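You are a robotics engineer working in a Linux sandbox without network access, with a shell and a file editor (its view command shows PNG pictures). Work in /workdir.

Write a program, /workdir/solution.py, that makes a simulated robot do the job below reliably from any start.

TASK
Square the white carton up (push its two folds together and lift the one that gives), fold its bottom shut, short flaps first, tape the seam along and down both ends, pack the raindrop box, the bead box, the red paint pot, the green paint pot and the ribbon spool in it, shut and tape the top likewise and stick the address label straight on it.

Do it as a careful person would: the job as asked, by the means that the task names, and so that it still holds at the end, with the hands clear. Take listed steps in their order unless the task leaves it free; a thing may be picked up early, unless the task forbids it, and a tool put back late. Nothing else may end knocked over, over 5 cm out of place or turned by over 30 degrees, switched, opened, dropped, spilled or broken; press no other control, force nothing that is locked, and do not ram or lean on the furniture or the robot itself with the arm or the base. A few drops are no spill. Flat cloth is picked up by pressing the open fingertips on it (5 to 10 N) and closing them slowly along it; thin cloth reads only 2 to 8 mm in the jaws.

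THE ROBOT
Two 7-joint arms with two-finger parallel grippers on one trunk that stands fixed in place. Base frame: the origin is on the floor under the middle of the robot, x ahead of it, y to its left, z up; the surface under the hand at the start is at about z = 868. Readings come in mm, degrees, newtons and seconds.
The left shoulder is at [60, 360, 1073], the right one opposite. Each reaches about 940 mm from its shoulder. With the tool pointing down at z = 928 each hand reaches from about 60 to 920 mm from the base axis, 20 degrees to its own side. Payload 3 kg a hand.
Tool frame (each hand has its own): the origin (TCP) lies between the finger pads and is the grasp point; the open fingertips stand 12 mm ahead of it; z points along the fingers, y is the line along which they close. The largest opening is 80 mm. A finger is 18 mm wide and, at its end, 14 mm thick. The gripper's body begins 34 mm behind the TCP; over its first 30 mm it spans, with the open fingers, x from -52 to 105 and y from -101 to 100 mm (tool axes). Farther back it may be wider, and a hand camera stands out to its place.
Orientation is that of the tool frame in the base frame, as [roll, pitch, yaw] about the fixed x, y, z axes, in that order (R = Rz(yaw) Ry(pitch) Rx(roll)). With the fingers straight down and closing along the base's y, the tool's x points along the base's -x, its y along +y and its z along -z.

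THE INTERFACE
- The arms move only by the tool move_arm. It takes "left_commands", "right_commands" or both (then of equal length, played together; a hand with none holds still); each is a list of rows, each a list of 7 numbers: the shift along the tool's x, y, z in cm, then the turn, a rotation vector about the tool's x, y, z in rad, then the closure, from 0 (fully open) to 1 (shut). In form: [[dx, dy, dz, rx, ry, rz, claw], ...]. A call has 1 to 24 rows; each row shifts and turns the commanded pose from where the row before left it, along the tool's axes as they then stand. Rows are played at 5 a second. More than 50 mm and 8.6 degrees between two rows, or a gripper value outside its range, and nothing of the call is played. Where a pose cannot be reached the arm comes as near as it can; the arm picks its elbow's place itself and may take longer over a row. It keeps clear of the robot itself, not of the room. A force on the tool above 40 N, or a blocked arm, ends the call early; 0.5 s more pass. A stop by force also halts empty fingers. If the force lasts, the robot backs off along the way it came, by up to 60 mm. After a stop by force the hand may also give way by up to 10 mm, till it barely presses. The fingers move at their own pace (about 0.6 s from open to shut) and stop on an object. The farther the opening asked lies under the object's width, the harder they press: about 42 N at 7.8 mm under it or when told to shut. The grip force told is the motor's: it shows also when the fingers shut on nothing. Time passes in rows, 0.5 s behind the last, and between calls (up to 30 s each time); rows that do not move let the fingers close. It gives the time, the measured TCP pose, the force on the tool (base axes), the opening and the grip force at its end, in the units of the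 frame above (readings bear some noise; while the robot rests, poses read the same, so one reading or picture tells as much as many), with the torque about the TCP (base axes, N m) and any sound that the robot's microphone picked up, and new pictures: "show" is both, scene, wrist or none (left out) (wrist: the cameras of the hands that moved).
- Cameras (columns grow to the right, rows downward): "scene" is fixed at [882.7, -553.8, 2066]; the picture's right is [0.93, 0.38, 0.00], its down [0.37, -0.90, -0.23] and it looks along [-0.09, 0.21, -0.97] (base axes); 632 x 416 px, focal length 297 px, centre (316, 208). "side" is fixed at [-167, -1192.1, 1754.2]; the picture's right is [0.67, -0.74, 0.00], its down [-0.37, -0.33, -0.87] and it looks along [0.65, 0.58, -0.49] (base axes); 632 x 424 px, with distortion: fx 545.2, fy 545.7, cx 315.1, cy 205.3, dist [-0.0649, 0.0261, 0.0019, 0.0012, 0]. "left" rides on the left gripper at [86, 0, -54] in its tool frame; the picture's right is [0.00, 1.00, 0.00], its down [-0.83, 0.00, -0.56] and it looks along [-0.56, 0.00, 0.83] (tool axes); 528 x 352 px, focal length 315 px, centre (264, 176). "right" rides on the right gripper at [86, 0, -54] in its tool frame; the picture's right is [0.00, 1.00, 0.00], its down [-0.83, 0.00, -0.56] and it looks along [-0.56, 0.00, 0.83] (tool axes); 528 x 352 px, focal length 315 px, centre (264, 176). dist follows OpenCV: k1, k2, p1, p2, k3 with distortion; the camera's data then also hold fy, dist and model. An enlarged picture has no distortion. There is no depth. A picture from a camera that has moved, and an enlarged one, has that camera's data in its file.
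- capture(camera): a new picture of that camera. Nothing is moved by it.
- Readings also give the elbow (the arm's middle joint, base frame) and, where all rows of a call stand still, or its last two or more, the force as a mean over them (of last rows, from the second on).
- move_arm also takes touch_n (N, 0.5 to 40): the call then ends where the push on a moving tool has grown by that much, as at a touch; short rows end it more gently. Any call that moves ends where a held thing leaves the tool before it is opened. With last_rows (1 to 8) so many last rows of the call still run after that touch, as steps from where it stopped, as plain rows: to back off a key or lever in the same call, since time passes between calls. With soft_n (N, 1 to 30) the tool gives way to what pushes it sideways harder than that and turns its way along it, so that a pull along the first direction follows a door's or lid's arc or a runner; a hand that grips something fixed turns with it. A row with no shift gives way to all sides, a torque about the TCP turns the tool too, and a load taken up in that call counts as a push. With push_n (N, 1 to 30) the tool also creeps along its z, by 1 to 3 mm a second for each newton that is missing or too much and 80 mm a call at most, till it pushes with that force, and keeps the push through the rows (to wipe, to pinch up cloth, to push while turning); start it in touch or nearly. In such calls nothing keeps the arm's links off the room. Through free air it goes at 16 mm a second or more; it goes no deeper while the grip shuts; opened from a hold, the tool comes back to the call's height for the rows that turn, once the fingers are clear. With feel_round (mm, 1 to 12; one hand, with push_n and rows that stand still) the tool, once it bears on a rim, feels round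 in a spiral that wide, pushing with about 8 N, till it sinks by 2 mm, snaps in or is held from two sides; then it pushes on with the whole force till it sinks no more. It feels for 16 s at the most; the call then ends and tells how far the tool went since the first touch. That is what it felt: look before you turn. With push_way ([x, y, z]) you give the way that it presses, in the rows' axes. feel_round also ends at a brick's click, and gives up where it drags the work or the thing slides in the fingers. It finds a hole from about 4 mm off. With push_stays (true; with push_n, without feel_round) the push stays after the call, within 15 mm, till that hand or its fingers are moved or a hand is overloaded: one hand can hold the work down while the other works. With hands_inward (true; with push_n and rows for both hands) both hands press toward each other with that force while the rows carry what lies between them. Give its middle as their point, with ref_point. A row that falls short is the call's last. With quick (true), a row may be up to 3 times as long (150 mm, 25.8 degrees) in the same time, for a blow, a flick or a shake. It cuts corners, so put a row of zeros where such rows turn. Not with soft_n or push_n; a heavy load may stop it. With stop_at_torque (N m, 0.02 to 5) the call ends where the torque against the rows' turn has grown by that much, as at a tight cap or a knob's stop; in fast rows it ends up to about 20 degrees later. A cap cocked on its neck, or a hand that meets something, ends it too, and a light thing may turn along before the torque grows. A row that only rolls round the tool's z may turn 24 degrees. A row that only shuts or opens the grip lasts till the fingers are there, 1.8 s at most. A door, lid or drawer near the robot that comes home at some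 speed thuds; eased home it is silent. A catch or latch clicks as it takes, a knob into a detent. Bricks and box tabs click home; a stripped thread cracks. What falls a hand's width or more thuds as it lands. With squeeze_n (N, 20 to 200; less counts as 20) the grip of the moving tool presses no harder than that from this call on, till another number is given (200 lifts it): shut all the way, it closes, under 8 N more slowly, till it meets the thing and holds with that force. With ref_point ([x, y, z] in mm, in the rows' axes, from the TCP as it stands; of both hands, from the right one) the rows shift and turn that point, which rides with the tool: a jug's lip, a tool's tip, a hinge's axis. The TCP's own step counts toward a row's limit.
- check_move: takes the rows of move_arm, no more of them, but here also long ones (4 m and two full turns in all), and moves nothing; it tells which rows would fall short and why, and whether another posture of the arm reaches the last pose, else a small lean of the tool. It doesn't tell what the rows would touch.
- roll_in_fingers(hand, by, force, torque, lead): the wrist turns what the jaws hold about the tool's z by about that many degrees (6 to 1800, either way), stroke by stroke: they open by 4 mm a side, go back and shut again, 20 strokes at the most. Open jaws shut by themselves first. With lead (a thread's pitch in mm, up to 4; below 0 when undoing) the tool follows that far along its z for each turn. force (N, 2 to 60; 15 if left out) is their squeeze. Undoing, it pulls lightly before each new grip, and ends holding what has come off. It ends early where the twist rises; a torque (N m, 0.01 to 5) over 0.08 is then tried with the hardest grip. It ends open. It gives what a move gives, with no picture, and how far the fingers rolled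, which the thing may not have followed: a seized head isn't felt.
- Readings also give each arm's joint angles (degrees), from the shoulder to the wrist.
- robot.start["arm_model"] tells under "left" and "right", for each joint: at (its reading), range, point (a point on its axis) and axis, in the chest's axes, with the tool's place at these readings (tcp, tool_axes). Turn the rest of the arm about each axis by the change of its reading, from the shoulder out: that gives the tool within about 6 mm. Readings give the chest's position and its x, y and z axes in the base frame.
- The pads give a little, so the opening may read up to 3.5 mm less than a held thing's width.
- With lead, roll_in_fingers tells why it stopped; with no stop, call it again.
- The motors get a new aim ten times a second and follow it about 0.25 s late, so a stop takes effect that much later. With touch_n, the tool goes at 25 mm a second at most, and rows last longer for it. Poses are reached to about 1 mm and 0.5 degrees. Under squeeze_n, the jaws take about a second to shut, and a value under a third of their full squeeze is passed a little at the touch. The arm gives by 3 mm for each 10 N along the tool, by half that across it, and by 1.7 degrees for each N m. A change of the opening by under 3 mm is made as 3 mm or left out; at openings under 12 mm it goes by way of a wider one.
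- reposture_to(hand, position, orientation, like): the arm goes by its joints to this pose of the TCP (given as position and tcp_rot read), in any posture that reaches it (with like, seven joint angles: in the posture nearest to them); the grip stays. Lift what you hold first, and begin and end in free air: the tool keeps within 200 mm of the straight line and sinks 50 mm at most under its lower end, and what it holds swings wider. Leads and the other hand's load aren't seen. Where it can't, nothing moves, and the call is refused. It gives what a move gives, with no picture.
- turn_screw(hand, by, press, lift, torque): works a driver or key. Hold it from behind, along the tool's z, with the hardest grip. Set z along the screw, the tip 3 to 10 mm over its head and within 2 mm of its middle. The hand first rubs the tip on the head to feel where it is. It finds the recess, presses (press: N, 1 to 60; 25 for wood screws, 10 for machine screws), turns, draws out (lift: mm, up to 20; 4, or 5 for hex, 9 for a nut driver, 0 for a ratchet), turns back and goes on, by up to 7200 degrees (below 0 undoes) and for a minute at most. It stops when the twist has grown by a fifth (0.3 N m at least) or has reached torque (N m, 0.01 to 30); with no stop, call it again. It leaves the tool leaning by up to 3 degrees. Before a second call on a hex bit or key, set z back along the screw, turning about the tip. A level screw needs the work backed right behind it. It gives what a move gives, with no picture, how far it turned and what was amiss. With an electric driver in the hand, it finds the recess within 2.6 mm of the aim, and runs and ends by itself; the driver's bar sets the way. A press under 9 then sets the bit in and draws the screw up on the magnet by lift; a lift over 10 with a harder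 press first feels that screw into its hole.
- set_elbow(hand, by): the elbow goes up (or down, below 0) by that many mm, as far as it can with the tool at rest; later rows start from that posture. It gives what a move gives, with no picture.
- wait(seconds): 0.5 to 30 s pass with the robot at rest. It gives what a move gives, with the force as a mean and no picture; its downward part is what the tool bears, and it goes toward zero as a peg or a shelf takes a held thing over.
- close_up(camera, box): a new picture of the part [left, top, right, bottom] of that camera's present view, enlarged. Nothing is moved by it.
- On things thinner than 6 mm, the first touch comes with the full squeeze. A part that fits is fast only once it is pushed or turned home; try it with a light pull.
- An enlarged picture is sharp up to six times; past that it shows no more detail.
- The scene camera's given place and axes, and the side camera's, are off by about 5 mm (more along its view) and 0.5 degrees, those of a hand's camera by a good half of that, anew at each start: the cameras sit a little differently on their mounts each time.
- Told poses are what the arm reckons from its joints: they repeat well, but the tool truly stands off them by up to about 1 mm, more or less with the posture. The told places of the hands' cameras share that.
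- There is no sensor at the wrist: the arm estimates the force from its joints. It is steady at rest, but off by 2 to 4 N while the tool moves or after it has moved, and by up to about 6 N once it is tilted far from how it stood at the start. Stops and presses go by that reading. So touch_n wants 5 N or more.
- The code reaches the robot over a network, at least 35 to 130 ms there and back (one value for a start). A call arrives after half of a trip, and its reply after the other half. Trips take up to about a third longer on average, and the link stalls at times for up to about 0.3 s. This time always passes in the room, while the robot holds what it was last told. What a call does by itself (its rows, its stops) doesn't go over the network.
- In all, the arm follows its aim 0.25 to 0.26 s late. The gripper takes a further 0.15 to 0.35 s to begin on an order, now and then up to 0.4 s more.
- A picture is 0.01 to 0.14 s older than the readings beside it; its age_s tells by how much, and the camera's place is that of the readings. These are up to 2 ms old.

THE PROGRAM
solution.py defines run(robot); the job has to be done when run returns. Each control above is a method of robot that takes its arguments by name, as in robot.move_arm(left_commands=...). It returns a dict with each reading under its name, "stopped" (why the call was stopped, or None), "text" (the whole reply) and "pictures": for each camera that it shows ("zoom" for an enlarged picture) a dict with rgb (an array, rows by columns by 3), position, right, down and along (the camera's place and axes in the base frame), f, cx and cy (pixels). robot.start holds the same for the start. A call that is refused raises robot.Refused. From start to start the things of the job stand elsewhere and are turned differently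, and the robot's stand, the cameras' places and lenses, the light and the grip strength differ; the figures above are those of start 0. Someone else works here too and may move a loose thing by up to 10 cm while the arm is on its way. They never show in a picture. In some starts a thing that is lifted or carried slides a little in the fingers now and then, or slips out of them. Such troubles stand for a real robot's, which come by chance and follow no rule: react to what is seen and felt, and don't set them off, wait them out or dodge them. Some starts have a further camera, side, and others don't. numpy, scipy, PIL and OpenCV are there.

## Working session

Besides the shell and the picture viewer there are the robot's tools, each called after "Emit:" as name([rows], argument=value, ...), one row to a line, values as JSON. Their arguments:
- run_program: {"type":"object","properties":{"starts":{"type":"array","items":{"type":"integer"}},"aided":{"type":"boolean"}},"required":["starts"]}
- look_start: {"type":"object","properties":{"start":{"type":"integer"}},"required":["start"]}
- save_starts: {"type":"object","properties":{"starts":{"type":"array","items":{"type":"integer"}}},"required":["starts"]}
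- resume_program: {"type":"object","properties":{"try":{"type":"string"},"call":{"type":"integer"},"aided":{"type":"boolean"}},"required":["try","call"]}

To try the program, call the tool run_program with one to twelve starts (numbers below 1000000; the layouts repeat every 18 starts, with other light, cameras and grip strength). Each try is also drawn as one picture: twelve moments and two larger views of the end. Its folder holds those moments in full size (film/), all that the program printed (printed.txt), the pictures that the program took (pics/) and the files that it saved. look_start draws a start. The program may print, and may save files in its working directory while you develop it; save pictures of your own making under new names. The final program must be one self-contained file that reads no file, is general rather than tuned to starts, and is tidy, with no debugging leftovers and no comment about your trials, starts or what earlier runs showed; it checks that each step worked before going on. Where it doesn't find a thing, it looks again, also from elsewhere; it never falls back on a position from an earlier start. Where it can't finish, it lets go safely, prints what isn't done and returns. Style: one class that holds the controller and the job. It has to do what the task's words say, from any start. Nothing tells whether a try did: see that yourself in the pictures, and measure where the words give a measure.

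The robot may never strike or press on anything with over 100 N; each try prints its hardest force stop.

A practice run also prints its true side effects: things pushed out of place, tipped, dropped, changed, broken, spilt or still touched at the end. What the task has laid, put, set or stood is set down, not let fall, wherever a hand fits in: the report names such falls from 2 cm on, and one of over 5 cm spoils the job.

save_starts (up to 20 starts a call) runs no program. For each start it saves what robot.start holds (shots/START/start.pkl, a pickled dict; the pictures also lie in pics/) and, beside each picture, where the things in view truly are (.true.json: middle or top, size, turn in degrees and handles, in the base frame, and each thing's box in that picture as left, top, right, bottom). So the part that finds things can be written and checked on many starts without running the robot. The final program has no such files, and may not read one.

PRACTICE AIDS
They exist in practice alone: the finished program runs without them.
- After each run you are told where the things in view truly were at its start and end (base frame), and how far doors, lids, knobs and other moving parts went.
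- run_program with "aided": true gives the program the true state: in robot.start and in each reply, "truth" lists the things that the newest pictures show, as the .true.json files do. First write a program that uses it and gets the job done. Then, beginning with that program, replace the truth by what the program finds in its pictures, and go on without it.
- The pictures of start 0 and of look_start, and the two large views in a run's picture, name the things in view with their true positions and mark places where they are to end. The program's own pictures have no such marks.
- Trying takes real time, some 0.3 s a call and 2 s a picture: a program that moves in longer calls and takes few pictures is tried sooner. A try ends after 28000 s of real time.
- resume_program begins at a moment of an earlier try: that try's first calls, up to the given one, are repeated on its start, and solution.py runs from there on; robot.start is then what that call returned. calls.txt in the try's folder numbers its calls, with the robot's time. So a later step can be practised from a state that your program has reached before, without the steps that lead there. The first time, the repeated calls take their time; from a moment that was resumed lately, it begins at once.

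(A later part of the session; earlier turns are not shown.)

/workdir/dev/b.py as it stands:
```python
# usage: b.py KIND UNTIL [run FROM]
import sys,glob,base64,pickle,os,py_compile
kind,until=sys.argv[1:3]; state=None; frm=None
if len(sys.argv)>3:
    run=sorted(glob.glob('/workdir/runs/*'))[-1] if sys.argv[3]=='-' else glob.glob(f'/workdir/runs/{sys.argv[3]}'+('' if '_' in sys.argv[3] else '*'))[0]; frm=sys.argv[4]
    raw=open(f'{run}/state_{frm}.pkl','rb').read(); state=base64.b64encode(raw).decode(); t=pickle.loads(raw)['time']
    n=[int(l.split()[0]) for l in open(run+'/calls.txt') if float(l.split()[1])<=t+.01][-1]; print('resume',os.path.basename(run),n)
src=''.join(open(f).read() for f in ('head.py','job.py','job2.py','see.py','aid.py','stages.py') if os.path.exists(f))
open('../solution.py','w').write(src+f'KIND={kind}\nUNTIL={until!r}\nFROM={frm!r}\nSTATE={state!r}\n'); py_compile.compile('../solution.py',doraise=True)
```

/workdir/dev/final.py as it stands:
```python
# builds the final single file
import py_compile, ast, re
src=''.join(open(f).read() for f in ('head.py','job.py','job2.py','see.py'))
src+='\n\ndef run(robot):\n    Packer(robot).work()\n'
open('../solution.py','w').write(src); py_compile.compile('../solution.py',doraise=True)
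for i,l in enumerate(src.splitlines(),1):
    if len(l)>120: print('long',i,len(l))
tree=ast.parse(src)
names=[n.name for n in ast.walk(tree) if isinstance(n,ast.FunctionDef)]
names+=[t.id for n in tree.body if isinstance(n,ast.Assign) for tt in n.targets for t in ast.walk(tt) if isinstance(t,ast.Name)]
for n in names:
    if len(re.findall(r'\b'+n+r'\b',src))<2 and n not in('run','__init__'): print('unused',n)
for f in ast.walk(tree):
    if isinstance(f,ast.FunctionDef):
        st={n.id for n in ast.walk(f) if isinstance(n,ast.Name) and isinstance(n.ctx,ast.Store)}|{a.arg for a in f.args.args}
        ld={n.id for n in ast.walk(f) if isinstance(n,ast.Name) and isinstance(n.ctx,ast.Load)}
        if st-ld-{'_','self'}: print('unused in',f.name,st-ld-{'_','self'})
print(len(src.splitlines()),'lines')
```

Emit:
run_program(starts=[1008,1009,1010,1011,1014,1015,1017,1020,1022,1024])

```text
start 1008: the program ran to its end; ended at 1506 s after 917 calls; force stops 0; side effects: none; picture: runs/084_start1008/film.png
truly, at the start (base frame, mm): white carton middle [710.0, -180.0, 870.0], turned -90.0 degrees; raindrop box middle [727.0, -8.0, 884.0], turned -114.0 degrees; white carton inside top [670.0, -180.0, 971.0], turned -90.0 degrees; bead box middle [681.0, 227.0, 885.0], turned -100.0 degrees; red paint pot middle [606.0, 247.0, 890.0], turned -168.0 degrees; green paint pot middle [767.0, 183.0, 890.0], turned 91.0 degrees; ribbon spool middle [631.0, -23.0, 881.0], turned -124.0 degrees; address label middle [858.0, 50.0, 943.0], turned -90.0 degrees; white carton back bottom flap middle [614.0, -380.0, 881.0], turned to 0.0 degrees (shut 90.0, open 0.0); white carton right bottom flap middle [618.0, -395.0, 873.0], turned to -0.0 degrees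 (shut 90.0, open 0.0); white carton back wall middle [710.0, -380.0, 881.0], turned to 178.0 degrees (shut 90.0, open 0.0); white carton right wall middle [710.0, -395.0, 873.0], turned to 2.0 degrees (shut 90.0, open 0.0); white carton front bottom flap middle [614.0, -180.0, 870.0], turned to 0.0 degrees (shut 90.0, open 0.0); white carton left bottom flap middle [618.0, -165.0, 877.0], turned to 0.0 degrees (shut 90.0, open 0.0); white carton left wall middle [710.0, -165.0, 877.0], turned to 2.0 degrees (shut 90.0, open 0.0); white carton back top flap middle [806.0, -380.0, 881.0], turned to 0.0 degrees (shut 90.0, open 0.0)
truly, at the end (base frame, mm): white carton middle [613.0, -38.0, 915.0], turned 9.0 degrees; raindrop box middle [637.0, -194.0, 891.0], turned -171.0 degrees; white carton inside top [629.0, -138.0, 876.0], turned 9.0 degrees; bead box middle [616.0, -66.0, 893.0], turned 100.0 degrees; red paint pot middle [653.0, -122.0, 898.0], turned -164.0 degrees; green paint pot middle [599.0, -131.0, 898.0], turned -113.0 degrees; ribbon spool middle [634.0, -177.0, 920.0], turned 166.0 degrees; address label middle [612.0, -90.0, 963.0], turned -81.0 degrees
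truly, parts that move: white carton back bottom flap turns from 90 (shut) to 0 (open) degrees: 0 at the start, -23.9 to 90.2 on the way, 90 at the end; white carton right bottom flap turns from 90 (shut) to 0 (open) degrees: -0 at the start, -0 to 106.8 on the way, 89.8 at the end; white carton back wall turns from 90 (shut) to 0 (open) degrees: 178 at the start, 75.8 to 178 on the way, 90.2 at the end; white carton right wall turns from 90 (shut) to 0 (open) degrees: 2 at the start, 2 to 104.2 on the way, 89.8 at the end; white carton front bottom flap turns from 90 (shut) to 0 (open) degrees: 0 at the start, -24.5 to 90.2 on the way, 90 at the end; white carton left bottom flap turns from 90 (shut) to 0 (open) degrees: 0 at the start, 0 to 107.1 on the way, 89.8 at the end; white carton left wall turns from 90 (shut) to 0 (open) degrees: 2 at the start, 2 to 104.2 on the way, 89.8 at the end; white carton back top flap turns from 90 (shut) to 0 (open) degrees: 0 at the start, -16.6 to 90.2 on the way, 89.7 at the end
The carton is packed, taped and labelled.

start 1009: the program ran to its end; ended at 1492 s after 906 calls; force stops 0; side effects: none; picture: runs/084_start1009/film.png
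truly, at the start (base frame, mm): white carton middle [610.0, -237.0, 870.0], turned -89.0 degrees; raindrop box middle [635.0, 225.0, 884.0], turned -89.0 degrees; white carton inside top [571.0, -238.0, 971.0], turned -89.0 degrees; bead box middle [565.0, 88.0, 885.0], turned 86.0 degrees; red paint pot middle [813.0, -142.0, 890.0], turned -177.0 degrees; green paint pot middle [663.0, 37.0, 890.0], turned 67.0 degrees; ribbon spool middle [628.0, -52.0, 881.0], turned -79.0 degrees; address label middle [765.0, 21.0, 943.0], turned -98.0 degrees; label feeder middle [787.0, 18.0, 905.0], turned -98.0 degrees; white carton left bottom flap middle [518.0, -224.0, 877.0], turned to 0.0 degrees (shut 90.0, open 0.0); white carton back bottom flap middle [518.0, -439.0, 881.0], turned to 0.0 degrees (shut 90.0, open 0.0); white carton front bottom flap middle [514.0, -239.0, 870.0], turned to 0.0 degrees (shut 90.0, open 0.0); white carton right bottom flap middle [523.0, -454.0, 873.0], turned to -0.0 degrees (shut 90.0, open 0.0); white carton left wall middle [610.0, -222.0, 877.0], turned to 2.0 degrees (shut 90.0, open 0.0); white carton back wall middle [615.0, -437.0, 881.0], turned to 178.0 degrees (shut 90.0, open 0.0); open cardboard box middle [717.0, 528.0, 988.0], turned -87.0 degrees
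truly, at the end (base frame, mm): white carton middle [538.0, -94.0, 915.0], turned 13.0 degrees; white carton inside top [561.0, -193.0, 876.0], turned 13.0 degrees; bead box middle [545.0, -122.0, 893.0], turned -77.0 degrees; red paint pot middle [583.0, -178.0, 898.0], turned -91.0 degrees; green paint pot middle [534.0, -187.0, 898.0], turned 45.0 degrees; ribbon spool middle [571.0, -232.0, 920.0], turned -112.0 degrees; address label middle [551.0, -144.0, 963.0], turned -77.0 degrees; white carton left top flap middle [497.0, -209.0, 957.0], turned to 89.9 degrees (shut 90.0, open 0.0); white carton back top flap middle [573.0, -243.0, 961.0], turned to 89.6 degrees (shut 90.0, open 0.0); white carton left wall middle [447.0, -220.0, 915.0], turned to 90.0 degrees (shut 90.0, open 0.0); white carton back wall middle [584.0, -293.0, 915.0], turned to 90.0 degrees (shut 90.0, open 0.0); open cardboard box middle [717.0, 528.0, 988.0], turned -87.0 degrees; red tape gun middle [613.0, -623.0, 897.0], turned 15.0 degrees
truly, parts that move: white carton left bottom flap turns from 90 (shut) to 0 (open) degrees: 0 at the start, -0.4 to 107.3 on the way, 89.8 at the end; white carton back bottom flap turns from 90 (shut) to 0 (open) degrees: 0 at the start, -22.5 to 90.2 on the way, 90 at the end; white carton front bottom flap turns from 90 (shut) to 0 (open) degrees: 0 at the start, -21.7 to 90.2 on the way, 90 at the end; white carton right bottom flap turns from 90 (shut) to 0 (open) degrees: -0 at the start, -0.8 to 105.9 on the way, 89.8 at the end; white carton left wall turns from 90 (shut) to 0 (open) degrees: 2 at the start, 2 to 103.4 on the way, 90 at the end; white carton back wall turns from 90 (shut) to 0 (open) degrees: 178 at the start, 76.6 to 178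 on the way, 90 at the end; white carton left top flap turns from 90 (shut) to 0 (open) degrees: 0 at the start, 0 to 103.2 on the way, 89.9 at the end; white carton front top flap turns from 90 (shut) to 0 (open) degrees: 0 at the start, -17 to 90.2 on the way, 90.1 at the end
Setback: the tape does not stick
The carton is packed, taped and labelled.

start 1010: the program ran to its end; ended at 1363 s after 837 calls; force stops 0; side effects: none; picture: runs/084_start1010/film.png
truly, at the start (base frame, mm): raindrop box middle [642.0, -40.0, 884.0], turned 88.0 degrees; white carton inside top [624.0, -229.0, 971.0], turned -99.0 degrees; bead box middle [606.0, 193.0, 885.0], turned 162.0 degrees; red paint pot middle [527.0, -31.0, 890.0], turned -79.0 degrees; green paint pot middle [500.0, 74.0, 890.0], turned 126.0 degrees; ribbon spool middle [609.0, 54.0, 881.0], turned 167.0 degrees; address label middle [763.0, 29.0, 943.0], turned -57.0 degrees; label feeder middle [782.0, 42.0, 905.0], turned -57.0 degrees; white carton left bottom flap middle [574.0, -205.0, 877.0], turned to 0.0 degrees (shut 90.0, open 0.0); white carton front bottom flap middle [568.0, -219.0, 870.0], turned to 0.0 degrees (shut 90.0, open 0.0); white carton back bottom flap middle [536.0, -417.0, 881.0], turned to 0.0 degrees (shut 90.0, open 0.0); white carton right bottom flap middle [537.0, -432.0, 873.0], turned to -0.0 degrees (shut 90.0, open 0.0); white carton left wall middle [666.0, -220.0, 877.0], turned to 2.0 degrees (shut 90.0, open 0.0); open cardboard box middle [717.0, 528.0, 988.0], turned -87.0 degrees; white carton back wall middle [631.0, -432.0, 881.0], turned to 178.0 degrees (shut 90.0, open 0.0); white carton right wall middle [628.0, -447.0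, 873.0], turned to 2.0 degrees (shut 90.0, open 0.0)
truly, at the end (base frame, mm): white carton middle [517.0, -161.0, 915.0], turned 13.0 degrees; raindrop box middle [553.0, -311.0, 891.0], turned 13.0 degrees; white carton inside top [539.0, -260.0, 876.0], turned 13.0 degrees; bead box middle [524.0, -186.0, 893.0], turned -77.0 degrees; red paint pot middle [565.0, -239.0, 898.0], turned -20.0 degrees; green paint pot middle [511.0, -251.0, 898.0], turned -85.0 degrees; ribbon spool middle [549.0, -298.0, 920.0], turned 89.0 degrees; address label middle [532.0, -210.0, 963.0], turned -77.0 degrees; white carton left top flap middle [477.0, -273.0, 957.0], turned to 89.8 degrees (shut 90.0, open 0.0); white carton back top flap middle [556.0, -309.0, 961.0], turned to 89.7 degrees (shut 90.0, open 0.0); white carton left wall middle [428.0, -286.0, 915.0], turned to 88.2 degrees (shut 90.0, open 0.0); white carton back wall middle [568.0, -358.0, 915.0], turned to 91.8 degrees (shut 90.0, open 0.0); white carton front top flap middle [528.0, -210.0, 961.0], turned to 90.1 degrees (shut 90.0, open 0.0); white carton left bottom flap middle [477.0, -273.0, 873.0], turned to 89.8 degrees (shut 90.0, open 0.0); white carton right top flap middle [607.0, -247.0, 957.0], turned to 89.8 degrees (shut 90.0, open 0.0); open cardboard box middle [717.0, 528.0, 988.0], turned -87.0 degrees
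truly, parts that move: white carton left bottom flap turns from 90 (shut) to 0 (open) degrees: 0 at the start, -0.9 to 107.8 on the way, 89.8 at the end; white carton front bottom flap turns from 90 (shut) to 0 (open) degrees: 0 at the start, -22 to 90.2 on the way, 90 at the end; white carton back bottom flap turns from 90 (shut) to 0 (open) degrees: 0 at the start, -21.6 to 90.2 on the way, 90 at the end; white carton right bottom flap turns from 90 (shut) to 0 (open) degrees: -0 at the start, -1.2 to 107.2 on the way, 89.8 at the end; white carton left wall turns from 90 (shut) to 0 (open) degrees: 2 at the start, 2 to 103 on the way, 88.2 at the end; white carton back wall turns from 90 (shut) to 0 (open) degrees: 178 at the start, 77 to 178 on the way, 91.8 at the end; white carton right wall turns from 90 (shut) to 0 (open) degrees: 2 at the start, 2 to 103 on the way, 88.2 at the end; third bench drawer slides from 0 (shut) to 360 (open) mm: 0 at the start, 0 to 0 on the way, 0 at the end
The carton is packed, taped and labelled.

start 1011: the program ran to its end; ended at 1160 s after 721 calls; force stops 1, the hardest at 42 N; side effects: none; picture: runs/084_start1011/film.png
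truly, at the start (base frame, mm): white carton middle [610.0, -245.0, 870.0], turned -93.0 degrees; raindrop box middle [646.0, -61.0, 884.0], turned -24.0 degrees; white carton inside top [571.0, -243.0, 971.0], turned -93.0 degrees; bead box middle [727.0, 41.0, 885.0], turned -145.0 degrees; red paint pot middle [523.0, -15.0, 890.0], turned -58.0 degrees; green paint pot middle [520.0, 229.0, 890.0], turned -169.0 degrees; ribbon spool middle [517.0, 145.0, 881.0], turned -143.0 degrees; address label middle [816.0, -88.0, 943.0], turned -86.0 degrees; white carton back wall middle [600.0, -445.0, 881.0], turned to 178.0 degrees (shut 90.0, open 0.0); white carton left wall middle [611.0, -230.0, 877.0], turned to 2.0 degrees (shut 90.0, open 0.0); white carton back bottom flap middle [504.0, -440.0, 881.0], turned to 0.0 degrees (shut 90.0, open 0.0); white carton left bottom flap middle [519.0, -225.0, 877.0], turned to 0.0 degrees (shut 90.0, open 0.0); white carton right wall middle [599.0, -460.0, 873.0], turned to 2.0 degrees (shut 90.0, open 0.0); white carton front bottom flap middle [514.0, -240.0, 870.0], turned to 0.0 degrees (shut 90.0, open 0.0); white carton right bottom flap middle [507.0, -455.0, 873.0], turned to -0.0 degrees (shut 90.0, open 0.0); white carton back top flap middle [696.0, -449.0, 881.0], turned to 0.0 degrees (shut 90.0, open 0.0)
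truly, at the end (base frame, mm): white carton middle [517.0, -149.0, 915.0], turned 18.0 degrees; raindrop box middle [572.0, -297.0, 891.0], turned 20.0 degrees; white carton inside top [549.0, -246.0, 876.0], turned 18.0 degrees; bead box middle [530.0, -173.0, 893.0], turned -71.0 degrees; red paint pot middle [575.0, -222.0, 898.0], turned 61.0 degrees; green paint pot middle [528.0, -241.0, 897.0], turned -101.0 degrees; ribbon spool middle [566.0, -281.0, 920.0], turned 146.0 degrees; address label middle [816.0, -88.0, 943.0], turned -86.0 degrees; white carton back top flap middle [573.0, -308.0, 998.0], turned to 43.9 degrees (shut 90.0, open 0.0); white carton left top flap middle [488.0, -266.0, 959.0], turned to 88.5 degrees (shut 90.0, open 0.0); white carton left wall middle [440.0, -282.0, 915.0], turned to 89.1 degrees (shut 90.0, open 0.0); white carton back wall middle [584.0, -342.0, 915.0], turned to 90.9 degrees (shut 90.0, open 0.0); white carton front top flap middle [530.0, -187.0, 993.0], turned to 51.4 degrees (shut 90.0, open 0.0); open cardboard box middle [717.0, 528.0, 988.0], turned -87.0 degrees; white carton left bottom flap middle [488.0, -266.0, 873.0], turned to 89.8 degrees (shut 90.0, open 0.0); white carton right top flap middle [614.0, -225.0, 959.0], turned to 88.1 degrees (shut 90.0, open 0.0)
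truly, parts that move: white carton back wall turns from 90 (shut) to 0 (open) degrees: 178 at the start, 74.6 to 178 on the way, 90.9 at the end; white carton left wall turns from 90 (shut) to 0 (open) degrees: 2 at the start, 2 to 105.4 on the way, 89.1 at the end; white carton back bottom flap turns from 90 (shut) to 0 (open) degrees: 0 at the start, -24.3 to 90.2 on the way, 90 at the end; white carton left bottom flap turns from 90 (shut) to 0 (open) degrees: 0 at the start, 0 to 106.9 on the way, 89.8 at the end; white carton right wall turns from 90 (shut) to 0 (open) degrees: 2 at the start, 2 to 105.4 on the way, 89.1 at the end; white carton front bottom flap turns from 90 (shut) to 0 (open) degrees: 0 at the start, -24.1 to 90.2 on the way, 90 at the end; white carton right bottom flap turns from 90 (shut) to 0 (open) degrees: -0 at the start, -0 to 106.7 on the way, 89.8 at the end; white carton back top flap turns from 90 (shut) to 0 (open) degrees: 0 at the start, -17.4 to 90.1 on the way, 43.9 at the end
Setback: the green paint pot slipped out
Setback: stopped in row 12 (left hand): the force on the tool passed its limit at 42 N (the readings are from after the stop); the commanded pose is now the measured one
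Not done: fold its top shut; tape its top; stick the label on

start 1014: the program ran to its end; ended at 1292 s after 827 calls; force stops 0; side effects: none; picture: runs/084_start1014/film.png
truly, at the start (base frame, mm): raindrop box middle [562.0, 49.0, 884.0], turned 16.0 degrees; white carton inside top [462.0, -167.0, 971.0], turned -83.0 degrees; bead box middle [624.0, 167.0, 885.0], turned 13.0 degrees; red paint pot middle [436.0, 92.0, 890.0], turned -82.0 degrees; green paint pot middle [586.0, 300.0, 890.0], turned -89.0 degrees; ribbon spool middle [449.0, 185.0, 881.0], turned 75.0 degrees; address label middle [749.0, 120.0, 943.0], turned -64.0 degrees; label feeder middle [770.0, 130.0, 905.0], turned -64.0 degrees; white carton left top flap middle [591.0, -136.0, 877.0], turned to 0.0 degrees (shut 90.0, open 0.0); white carton front top flap middle [597.0, -150.0, 870.0], turned to 0.0 degrees (shut 90.0, open 0.0); white carton back top flap middle [621.0, -349.0, 881.0], turned to 0.0 degrees (shut 90.0, open 0.0); white carton left wall middle [500.0, -147.0, 877.0], turned to 2.0 degrees (shut 90.0, open 0.0); white carton back wall middle [525.0, -360.0, 881.0], turned to 178.0 degrees (shut 90.0, open 0.0); white carton right wall middle [527.0, -376.0, 873.0], turned to 2.0 degrees (shut 90.0, open 0.0); white carton left bottom flap middle [408.0, -158.0, 877.0], turned to 0.0 degrees (shut 90.0, open 0.0); white carton front bottom flap middle [406.0, -174.0, 870.0], turned to 0.0 degrees (shut 90.0, open 0.0)
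truly, at the end (base frame, mm): white carton middle [511.0, -51.0, 915.0], turned 17.0 degrees; raindrop box middle [559.0, -203.0, 891.0], turned 17.0 degrees; white carton inside top [541.0, -148.0, 876.0], turned 17.0 degrees; bead box middle [521.0, -77.0, 893.0], turned 107.0 degrees; red paint pot middle [563.0, -129.0, 898.0], turned -19.0 degrees; green paint pot middle [513.0, -143.0, 898.0], turned 63.0 degrees; ribbon spool middle [553.0, -185.0, 920.0], turned 2.0 degrees; address label middle [520.0, -100.0, 963.0], turned -73.0 degrees; red tape gun middle [560.0, -543.0, 897.0], turned 8.0 degrees; open cardboard box middle [667.0, 628.0, 988.0], turned -87.0 degrees; white carton left top flap middle [478.0, -168.0, 957.0], turned to 89.8 degrees (shut 90.0, open 0.0); white carton back top flap middle [557.0, -197.0, 961.0], turned to 89.7 degrees (shut 90.0, open 0.0); white carton left wall middle [430.0, -183.0, 915.0], turned to 89.9 degrees (shut 90.0, open 0.0); white carton back wall middle [572.0, -245.0, 915.0], turned to 90.1 degrees (shut 90.0, open 0.0)
truly, parts that move: white carton left top flap turns from 90 (shut) to 0 (open) degrees: 0 at the start, 0 to 103.2 on the way, 89.8 at the end; white carton front top flap turns from 90 (shut) to 0 (open) degrees: 0 at the start, -16.9 to 90.2 on the way, 90.1 at the end; white carton back top flap turns from 90 (shut) to 0 (open) degrees: 0 at the start, -17.3 to 90.2 on the way, 89.7 at the end; white carton left wall turns from 90 (shut) to 0 (open) degrees: 2 at the start, 2 to 103.9 on the way, 89.9 at the end; white carton back wall turns from 90 (shut) to 0 (open) degrees: 178 at the start, 76.1 to 178 on the way, 90.1 at the end; white carton right wall turns from 90 (shut) to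 0 (open) degrees: 2 at the start, 2 to 103.9 on the way, 89.9 at the end; white carton left bottom flap turns from 90 (shut) to 0 (open) degrees: 0 at the start, -0.4 to 106.8 on the way, 89.8 at the end; white carton front bottom flap turns from 90 (shut) to 0 (open) degrees: 0 at the start, -23.2 to 90.2 on the way, 90 at the end
The carton is packed, taped and labelled.

start 1015: the program ran to its end; ended at 1335 s after 814 calls; force stops 0; side effects: none; picture: runs/084_start1015/film.png
truly, at the start (base frame, mm): white carton middle [660.0, -130.0, 870.0], turned -90.0 degrees; raindrop box middle [650.0, 55.0, 884.0], turned -87.0 degrees; white carton inside top [620.0, -130.0, 971.0], turned -90.0 degrees; bead box middle [719.0, 172.0, 885.0], turned 91.0 degrees; red paint pot middle [608.0, 285.0, 890.0], turned 54.0 degrees; green paint pot middle [545.0, 125.0, 890.0], turned -90.0 degrees; ribbon spool middle [645.0, 167.0, 881.0], turned -178.0 degrees; address label middle [808.0, 100.0, 943.0], turned -90.0 degrees; white carton left bottom flap middle [568.0, -115.0, 877.0], turned to 0.0 degrees (shut 90.0, open 0.0); white carton front bottom flap middle [564.0, -130.0, 870.0], turned to 0.0 degrees (shut 90.0, open 0.0); white carton back bottom flap middle [564.0, -330.0, 881.0], turned to 0.0 degrees (shut 90.0, open 0.0); white carton right bottom flap middle [568.0, -345.0, 873.0], turned to -0.0 degrees (shut 90.0, open 0.0); white carton left wall middle [660.0, -115.0, 877.0], turned to 2.0 degrees (shut 90.0, open 0.0); white carton back wall middle [660.0, -330.0, 881.0], turned to 178.0 degrees (shut 90.0, open 0.0); label feeder middle [831.0, 100.0, 905.0], turned -90.0 degrees; white carton left top flap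 middle [752.0, -115.0, 877.0], turned to 0.0 degrees (shut 90.0, open 0.0)
truly, at the end (base frame, mm): white carton middle [600.0, -32.0, 915.0], turned 12.0 degrees; raindrop box middle [632.0, -186.0, 891.0], turned -168.0 degrees; white carton inside top [620.0, -131.0, 876.0], turned 12.0 degrees; bead box middle [606.0, -57.0, 893.0], turned -79.0 degrees; red paint pot middle [645.0, -113.0, 898.0], turned 109.0 degrees; green paint pot middle [592.0, -123.0, 898.0], turned 56.0 degrees; ribbon spool middle [629.0, -170.0, 920.0], turned 104.0 degrees; address label middle [608.0, -82.0, 963.0], turned -77.0 degrees
truly, parts that move: white carton left bottom flap turns from 90 (shut) to 0 (open) degrees: 0 at the start, 0 to 108 on the way, 89.8 at the end; white carton front bottom flap turns from 90 (shut) to 0 (open) degrees: 0 at the start, -23.4 to 90.2 on the way, 90 at the end; white carton back bottom flap turns from 90 (shut) to 0 (open) degrees: 0 at the start, -23.8 to 90.2 on the way, 90 at the end; white carton right bottom flap turns from 90 (shut) to 0 (open) degrees: -0 at the start, -0 to 106.8 on the way, 89.8 at the end; white carton left wall turns from 90 (shut) to 0 (open) degrees: 2 at the start, 2 to 104.6 on the way, 89.9 at the end; white carton back wall turns from 90 (shut) to 0 (open) degrees: 178 at the start, 75.4 to 178 on the way, 90.1 at the end; white carton left top flap turns from 90 (shut) to 0 (open) degrees: 0 at the start, 0 to 103.2 on the way, 89.9 at the end; white carton front top flap turns from 90 (shut) to 0 (open) degrees: 0 at the start, -17.6 to 90.2 on the way, 90.1 at the end
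The carton is packed, taped and labelled.

start 1017: the program ran to its end; ended at 1407 s after 880 calls; force stops 0; side effects: none; picture: runs/084_start1017/film.png
truly, at the start (base frame, mm): white carton middle [725.0, -197.0, 870.0], turned -104.0 degrees; raindrop box middle [730.0, 9.0, 884.0], turned 17.0 degrees; white carton inside top [687.0, -187.0, 971.0], turned -104.0 degrees; bead box middle [701.0, 164.0, 885.0], turned -5.0 degrees; red paint pot middle [647.0, 241.0, 890.0], turned 9.0 degrees; green paint pot middle [520.0, 59.0, 890.0], turned 46.0 degrees; ribbon spool middle [606.0, 117.0, 881.0], turned -147.0 degrees; address label middle [871.0, -29.0, 943.0], turned -88.0 degrees; white carton back bottom flap middle [582.0, -366.0, 881.0], turned to 0.0 degrees (shut 90.0, open 0.0); white carton right bottom flap middle [582.0, -382.0, 873.0], turned to -0.0 degrees (shut 90.0, open 0.0); white carton back wall middle [676.0, -390.0, 881.0], turned to 178.0 degrees (shut 90.0, open 0.0); white carton front bottom flap middle [632.0, -173.0, 870.0], turned to 0.0 degrees (shut 90.0, open 0.0); white carton left bottom flap middle [640.0, -159.0, 877.0], turned to 0.0 degrees (shut 90.0, open 0.0); white carton right wall middle [672.0, -405.0, 873.0], turned to 2.0 degrees (shut 90.0, open 0.0); white carton left wall middle [729.0, -182.0, 877.0], turned to 2.0 degrees (shut 90.0, open 0.0); white carton back top flap middle [769.0, -414.0, 881.0], turned to 0.0 degrees (shut 90.0, open 0.0)
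truly, at the end (base frame, mm): white carton middle [571.0, -103.0, 915.0], turned 11.0 degrees; raindrop box middle [604.0, -257.0, 891.0], turned 11.0 degrees; white carton inside top [590.0, -203.0, 876.0], turned 11.0 degrees; bead box middle [579.0, -129.0, 893.0], turned 101.0 degrees; red paint pot middle [618.0, -184.0, 898.0], turned 65.0 degrees; green paint pot middle [564.0, -194.0, 898.0], turned -99.0 degrees; ribbon spool middle [601.0, -240.0, 920.0], turned 133.0 degrees; address label middle [581.0, -151.0, 963.0], turned -79.0 degrees; white carton left top flap middle [528.0, -214.0, 957.0], turned to 89.8 degrees (shut 90.0, open 0.0); white carton left wall middle [478.0, -225.0, 915.0], turned to 88.2 degrees (shut 90.0, open 0.0); white carton back top flap middle [606.0, -252.0, 961.0], turned to 89.7 degrees (shut 90.0, open 0.0); white carton back wall middle [615.0, -302.0, 915.0], turned to 91.8 degrees (shut 90.0, open 0.0)
truly, parts that move: white carton back bottom flap turns from 90 (shut) to 0 (open) degrees: 0 at the start, -22.4 to 90.2 on the way, 90 at the end; white carton right bottom flap turns from 90 (shut) to 0 (open) degrees: -0 at the start, -1.1 to 105.8 on the way, 89.8 at the end; white carton back wall turns from 90 (shut) to 0 (open) degrees: 178 at the start, 84.3 to 178 on the way, 91.8 at the end; white carton front bottom flap turns from 90 (shut) to 0 (open) degrees: 0 at the start, -22.7 to 90.2 on the way, 90 at the end; white carton left bottom flap turns from 90 (shut) to 0 (open) degrees: 0 at the start, -1.5 to 106.8 on the way, 89.8 at the end; white carton right wall turns from 90 (shut) to 0 (open) degrees: 2 at the start, 2 to 95.7 on the way, 88.2 at the end; white carton left wall turns from 90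 (shut) to 0 (open) degrees: 2 at the start, 2 to 95.7 on the way, 88.2 at the end; white carton back top flap turns from 90 (shut) to 0 (open) degrees: 0 at the start, -17.8 to 90.2 on the way, 89.7 at the end
The carton is packed, taped and labelled.

start 1020: the program ran to its end; ended at 1128 s after 801 calls; force stops 0; side effects: none; picture: runs/084_start1020/film.png
truly, at the start (base frame, mm): white carton middle [722.0, -260.0, 870.0], turned -100.0 degrees; raindrop box middle [717.0, 5.0, 884.0], turned 70.0 degrees; white carton inside top [683.0, -253.0, 971.0], turned -100.0 degrees; bead box middle [696.0, 186.0, 885.0], turned -41.0 degrees; red paint pot middle [579.0, -47.0, 890.0], turned -54.0 degrees; green paint pot middle [734.0, -83.0, 890.0], turned 150.0 degrees; ribbon spool middle [729.0, 99.0, 881.0], turned 3.0 degrees; address label middle [870.0, 48.0, 943.0], turned -79.0 degrees; white carton back bottom flap middle [593.0, -440.0, 881.0], turned to 0.0 degrees (shut 90.0, open 0.0); white carton front bottom flap middle [627.0, -243.0, 870.0], turned to 0.0 degrees (shut 90.0, open 0.0); white carton left bottom flap middle [633.0, -229.0, 877.0], turned to 0.0 degrees (shut 90.0, open 0.0); white carton right bottom flap middle [595.0, -456.0, 873.0], turned to -0.0 degrees (shut 90.0, open 0.0); white carton back wall middle [688.0, -457.0, 881.0], turned to 178.0 degrees (shut 90.0, open 0.0); white carton left wall middle [725.0, -245.0, 877.0], turned to 2.0 degrees (shut 90.0, open 0.0); white carton right wall middle [686.0, -472.0, 873.0], turned to 2.0 degrees (shut 90.0, open 0.0); label feeder middle [892.0, 52.0, 905.0], turned -79.0 degrees
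truly, at the end (base frame, mm): white carton middle [531.0, -55.0, 915.0], turned 90.0 degrees; raindrop box middle [881.0, 175.0, 884.0], turned 1.0 degrees; white carton inside top [632.0, -56.0, 876.0], turned 90.0 degrees; bead box middle [696.0, 186.0, 885.0], turned -41.0 degrees; red paint pot middle [630.0, 150.0, 890.0], turned -53.0 degrees; green paint pot middle [565.0, 230.0, 890.0], turned -119.0 degrees; ribbon spool middle [562.0, 164.0, 881.0], turned 3.0 degrees; address label middle [870.0, 48.0, 943.0], turned -79.0 degrees
truly, parts that move: white carton back bottom flap turns from 90 (shut) to 0 (open) degrees: 0 at the start, -23.8 to 90.2 on the way, 89.8 at the end; white carton front bottom flap turns from 90 (shut) to 0 (open) degrees: 0 at the start, -24.4 to 90.2 on the way, 90 at the end; white carton left bottom flap turns from 90 (shut) to 0 (open) degrees: 0 at the start, 0 to 107.3 on the way, 89.8 at the end; white carton right bottom flap turns from 90 (shut) to 0 (open) degrees: -0 at the start, -0 to 106.7 on the way, 89.8 at the end; white carton back wall turns from 90 (shut) to 0 (open) degrees: 178 at the start, 74.9 to 178 on the way, 90 at the end; white carton left wall turns from 90 (shut) to 0 (open) degrees: 2 at the start, 2 to 105.1 on the way, 90 at the end; white carton right wall turns from 90 (shut) to 0 (open) degrees: 2 at the start, 2 to 105.1 on the way, 90 at the end; third bench drawer slides from 0 (shut) to 360 (open) mm: 0 at the start, 0 to 0 on the way, 0 at the end
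Setback: could not pick up the raindrop box
Setback: could not pick up the raindrop box
Setback: could not pick up the raindrop box
Setback: could not pick up the raindrop box
Setback: could not get the raindrop box into the carton
Not done: pack the raindrop box; pack the bead box; pack the red paint pot; pack the green paint pot; pack the ribbon spool; fold its top shut; tape its top; stick the label on

start 1022: the program ran to its end; ended at 1366 s after 861 calls; force stops 0; side effects: none; picture: runs/084_start1022/film.png
truly, at the start (base frame, mm): white carton middle [587.0, -229.0, 870.0], turned -91.0 degrees; raindrop box middle [644.0, -29.0, 884.0], turned -102.0 degrees; white carton inside top [547.0, -228.0, 971.0], turned -91.0 degrees; bead box middle [668.0, 90.0, 885.0], turned -113.0 degrees; red paint pot middle [536.0, -44.0, 890.0], turned -139.0 degrees; green paint pot middle [614.0, 173.0, 890.0], turned 144.0 degrees; ribbon spool middle [482.0, 42.0, 881.0], turned 22.0 degrees; address label middle [786.0, -31.0, 943.0], turned -118.0 degrees; white carton back bottom flap middle [486.0, -427.0, 881.0], turned to 0.0 degrees (shut 90.0, open 0.0); white carton left bottom flap middle [495.0, -212.0, 877.0], turned to 0.0 degrees (shut 90.0, open 0.0); white carton front bottom flap middle [490.0, -227.0, 870.0], turned to 0.0 degrees (shut 90.0, open 0.0); white carton right bottom flap middle [490.0, -442.0, 873.0], turned to -0.0 degrees (shut 90.0, open 0.0); white carton back wall middle [583.0, -429.0, 881.0], turned to 178.0 degrees (shut 90.0, open 0.0); white carton left wall middle [587.0, -214.0, 877.0], turned to 2.0 degrees (shut 90.0, open 0.0); white carton right wall middle [582.0, -444.0, 873.0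], turned to 2.0 degrees (shut 90.0, open 0.0); label feeder middle [807.0, -41.0, 905.0], turned -118.0 degrees
truly, at the end (base frame, mm): white carton middle [547.0, -97.0, 915.0], turned 11.0 degrees; raindrop box middle [580.0, -254.0, 891.0], turned -169.0 degrees; white carton inside top [567.0, -197.0, 876.0], turned 11.0 degrees; bead box middle [553.0, -128.0, 893.0], turned 102.0 degrees; red paint pot middle [592.0, -183.0, 898.0], turned -21.0 degrees; green paint pot middle [540.0, -192.0, 898.0], turned -69.0 degrees; ribbon spool middle [577.0, -238.0, 920.0], turned -17.0 degrees; address label middle [558.0, -149.0, 963.0], turned -79.0 degrees; white carton left top flap middle [502.0, -210.0, 957.0], turned to 89.9 degrees (shut 90.0, open 0.0); white carton back top flap middle [577.0, -247.0, 961.0], turned to 89.7 degrees (shut 90.0, open 0.0); white carton left wall middle [452.0, -220.0, 915.0], turned to 90.0 degrees (shut 90.0, open 0.0); white carton back wall middle [587.0, -297.0, 915.0], turned to 90.0 degrees (shut 90.0, open 0.0); open cardboard box middle [717.0, 528.0, 988.0], turned -87.0 degrees
truly, parts that move: white carton back bottom flap turns from 90 (shut) to 0 (open) degrees: 0 at the start, -23.5 to 90.2 on the way, 90 at the end; white carton left bottom flap turns from 90 (shut) to 0 (open) degrees: 0 at the start, 0 to 107.8 on the way, 89.8 at the end; white carton front bottom flap turns from 90 (shut) to 0 (open) degrees: 0 at the start, -21.8 to 90.2 on the way, 90 at the end; white carton right bottom flap turns from 90 (shut) to 0 (open) degrees: -0 at the start, -1 to 106 on the way, 89.8 at the end; white carton back wall turns from 90 (shut) to 0 (open) degrees: 178 at the start, 76.4 to 178 on the way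, 90 at the end; white carton left wall turns from 90 (shut) to 0 (open) degrees: 2 at the start, 2 to 103.6 on the way, 90 at the end; white carton right wall turns from 90 (shut) to 0 (open) degrees: 2 at the start, 2 to 103.6 on the way, 90 at the end; white carton left top flap turns from 90 (shut) to 0 (open) degrees: 0 at the start, 0 to 103.1 on the way, 89.9 at the end
The carton is packed, taped and labelled.

start 1024: the program ran to its end; ended at 1658 s after 996 calls; force stops 0; side effects: none; picture: runs/084_start1024/film.png
truly, at the start (base frame, mm): white carton middle [659.0, -290.0, 870.0], turned -108.0 degrees; raindrop box middle [674.0, 168.0, 884.0], turned -52.0 degrees; white carton inside top [622.0, -278.0, 971.0], turned -108.0 degrees; bead box middle [566.0, 32.0, 885.0], turned 126.0 degrees; red paint pot middle [486.0, -194.0, 890.0], turned -109.0 degrees; green paint pot middle [567.0, -48.0, 890.0], turned -76.0 degrees; ribbon spool middle [653.0, -52.0, 881.0], turned -156.0 degrees; address label middle [805.0, -76.0, 943.0], turned -84.0 degrees; white carton back bottom flap middle [506.0, -451.0, 881.0], turned to 0.0 degrees (shut 90.0, open 0.0); white carton back wall middle [598.0, -480.0, 881.0], turned to 178.0 degrees (shut 90.0, open 0.0); white carton right bottom flap middle [505.0, -466.0, 873.0], turned to -0.0 degrees (shut 90.0, open 0.0); white carton right wall middle [593.0, -495.0, 873.0], turned to 2.0 degrees (shut 90.0, open 0.0); white carton left bottom flap middle [576.0, -247.0, 877.0], turned to 0.0 degrees (shut 90.0, open 0.0); white carton front bottom flap middle [568.0, -260.0, 870.0], turned to 0.0 degrees (shut 90.0, open 0.0); white carton left wall middle [664.0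, -276.0, 877.0], turned to 2.0 degrees (shut 90.0, open 0.0); white carton back top flap middle [690.0, -510.0, 881.0], turned to 0.0 degrees (shut 90.0, open 0.0)
truly, at the end (base frame, mm): white carton middle [498.0, -171.0, 915.0], turned 15.0 degrees; raindrop box middle [542.0, -324.0, 891.0], turned -164.0 degrees; white carton inside top [525.0, -269.0, 876.0], turned 15.0 degrees; bead box middle [509.0, -198.0, 893.0], turned 105.0 degrees; red paint pot middle [548.0, -253.0, 898.0], turned -46.0 degrees; green paint pot middle [498.0, -263.0, 898.0], turned 45.0 degrees; ribbon spool middle [538.0, -307.0, 920.0], turned 120.0 degrees; address label middle [510.0, -222.0, 963.0], turned -75.0 degrees; white carton left top flap middle [462.0, -285.0, 957.0], turned to 89.8 degrees (shut 90.0, open 0.0); white carton back top flap middle [542.0, -318.0, 961.0], turned to 89.7 degrees (shut 90.0, open 0.0); white carton left wall middle [414.0, -299.0, 915.0], turned to 88.7 degrees (shut 90.0, open 0.0); white carton back wall middle [555.0, -367.0, 915.0], turned to 91.3 degrees (shut 90.0, open 0.0); white carton front top flap middle [511.0, -220.0, 961.0], turned to 90.1 degrees (shut 90.0, open 0.0); white carton right top flap middle [591.0, -253.0, 957.0], turned to 89.9 degrees (shut 90.0, open 0.0); white carton left bottom flap middle [462.0, -285.0, 873.0], turned to 89.8 degrees (shut 90.0, open 0.0); open cardboard box middle [717.0, 478.0, 988.0], turned -87.0 degrees
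truly, parts that move: white carton back bottom flap turns from 90 (shut) to 0 (open) degrees: 0 at the start, -22 to 90.2 on the way, 90 at the end; white carton back wall turns from 90 (shut) to 0 (open) degrees: 178 at the start, 77.8 to 178 on the way, 91.3 at the end; white carton right bottom flap turns from 90 (shut) to 0 (open) degrees: -0 at the start, -1.5 to 106 on the way, 89.8 at the end; white carton right wall turns from 90 (shut) to 0 (open) degrees: 2 at the start, 2 to 102.2 on the way, 88.7 at the end; white carton left bottom flap turns from 90 (shut) to 0 (open) degrees: 0 at the start, -1.5 to 107.3 on the way, 89.8 at the end; white carton front bottom flap turns from 90 (shut) to 0 (open) degrees: 0 at the start, -22 to 90.2 on the way, 90 at the end; white carton left wall turns from 90 (shut) to 0 (open) degrees: 2 at the start, 2 to 102.2 on the way, 88.7 at the end; white carton back top flap turns from 90 (shut) to 0 (open) degrees: 0 at the start, -17 to 90.3 on the way, 89.7 at the end
Setback: the bead box slipped out
Setback: the red paint pot slipped out
The carton is packed, taped and labelled.
```

View /workdir/runs/084_start1020/film.png

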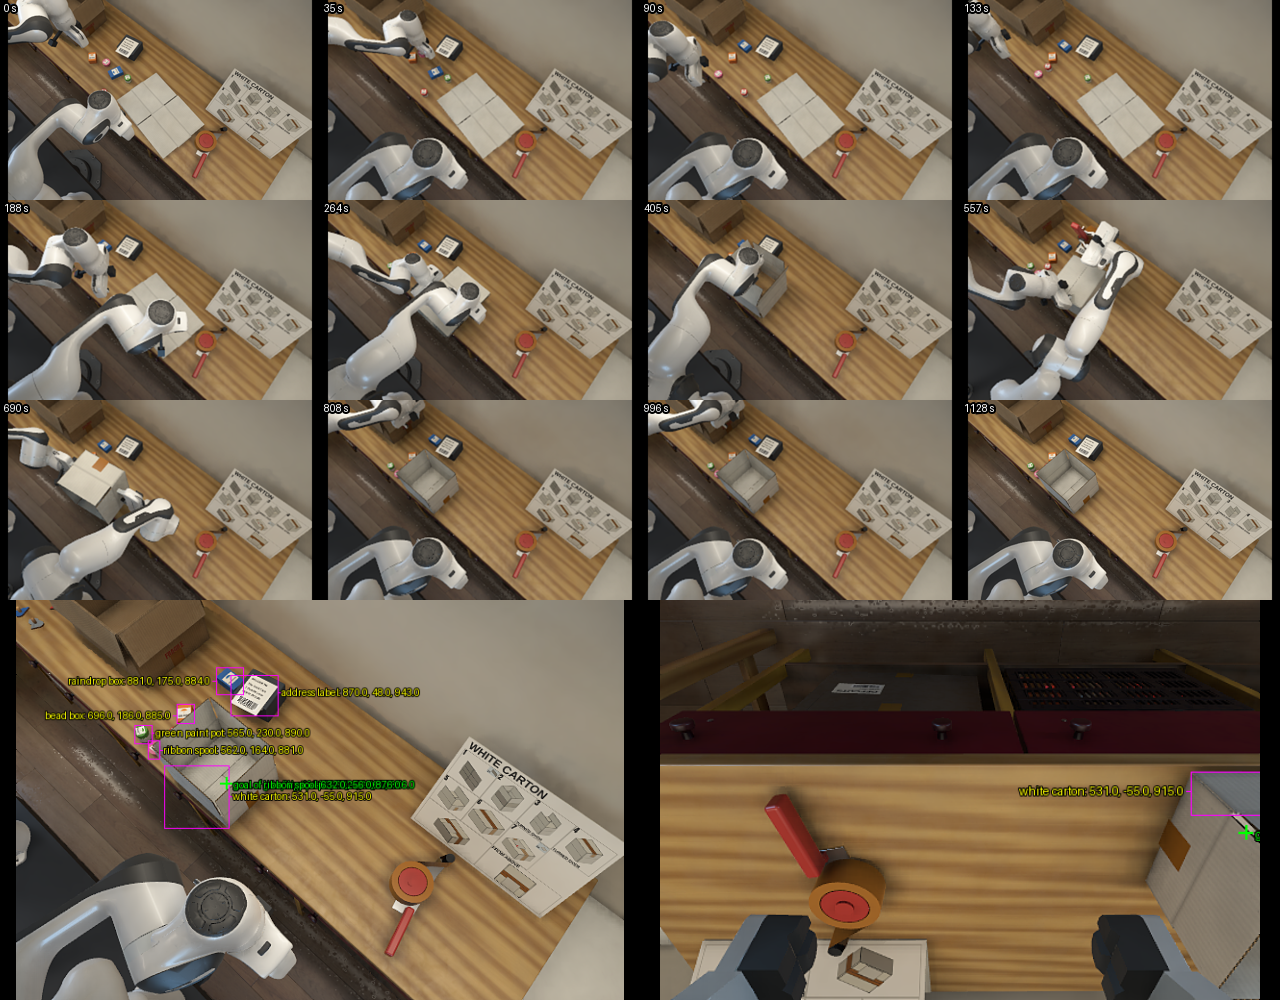

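```bash
cd /workdir; cp solution.py dev/bak/solution_084.py; ls runs/084_start1011 runs/084_start1011/film; tail -25 runs/084_start1011/calls.txt | cut -c1-220; echo; tail -90 runs/084_start1020/calls.txt | cut -c1-160 | head -30
```

```text
runs/084_start1011:
calls.txt
film
film.png
pics
printed.txt
solution.py

runs/084_start1011/film:
00_0s.png
01_34s.png
02_86s.png
03_128s.png
04_184s.png
05_287s.png
06_393s.png
07_602s.png
08_705s.png
09_828s.png
10_1021s.png
11_1160s.png
697 1107.8 s move_arm
698 1112.6 s move_arm
699 1114.2 s move_arm
700 1115.3 s move_arm
701 1116.5 s move_arm
702 1117.7 s move_arm
703 1118.7 s move_arm
704 1119.6 s move_arm
705 1123.2 s move_arm
706 1125.0 s move_arm
707 1126.7 s move_arm
708 1129.9 s move_arm
709 1133.6 s move_arm
710 1133.7 s capture
711 1133.8 s capture
712 1136.8 s move_arm
713 1138.6 s move_arm
714 1141.7 s move_arm
715 1145.0 s move_arm
716 1148.4 s move_arm
717 1150.4 s move_arm
718 1152.3 s move_arm
719 1154.1 s move_arm
720 1157.9 s move_arm
721 1159.7 s reposture_to

712 1018.3 s move_arm
713 1018.4 s capture
714 1023.8 s move_arm
715 1024.7 s move_arm
716 1024.8 s capture
717 1026.0 s move_arm
718 1029.2 s move_arm
719 1030.9 s reposture_to
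720 1033.9 s move_arm
721 1034.0 s capture
722 1034.1 s capture
723 1036.5 s move_arm
724 1041.4 s move_arm
725 1043.7 s move_arm
726 1043.8 s capture
727 1044.8 s move_arm
728 1045.6 s move_arm
729 1047.1 s move_arm
730 1047.8 s move_arm
731 1049.1 s move_arm
732 1049.1 s capture
733 1050.1 s move_arm
734 1051.0 s move_arm
735 1052.4 s move_arm
736 1053.2 s move_arm
737 1054.5 s move_arm
738 1054.6 s capture
739 1055.6 s move_arm
740 1056.6 s move_arm
741 1058.0 s move_arm
```

```bash
cd /workdir/dev; cat stages.py; python3 b.py Dev label
```

```text
def _plan(s): s.survey(); s.choose_places(); log('edge',s.edge,s.left_end,'station',s.station,'square',s.squaring[0],'pack',s.packing[0],'mount',s.mount)
def _pack(s):
    for n in THINGS: s.pack(n)
def _label(s):
    s.put_label_on(); s.dump('labelled',s.views,()); s.snap('label',None,450)
    t=s.truth.get('address label')
    if t: log('label',round(t['yaw']-s.carton[1]+90,1),t['tilt'],t['foot_top_z'],turn(Z,-s.carton[1])@(vec(*t['centre'])-s.at(0,0,0)))
STAGES=[('plan',_plan),('erect',lambda s:s.erect()),('shut',lambda s:s.fold_shut()),('tape',lambda s:s.tape()),('flip',lambda s:s.turn_over()),('aside',lambda s:(s.clear_bench(),s.place_carton(s.packing,OPEN))),('pack',_pack),
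 ('shut2',lambda s:s.fold_shut()),('tape2',lambda s:s.tape()),('label',_label)]
```

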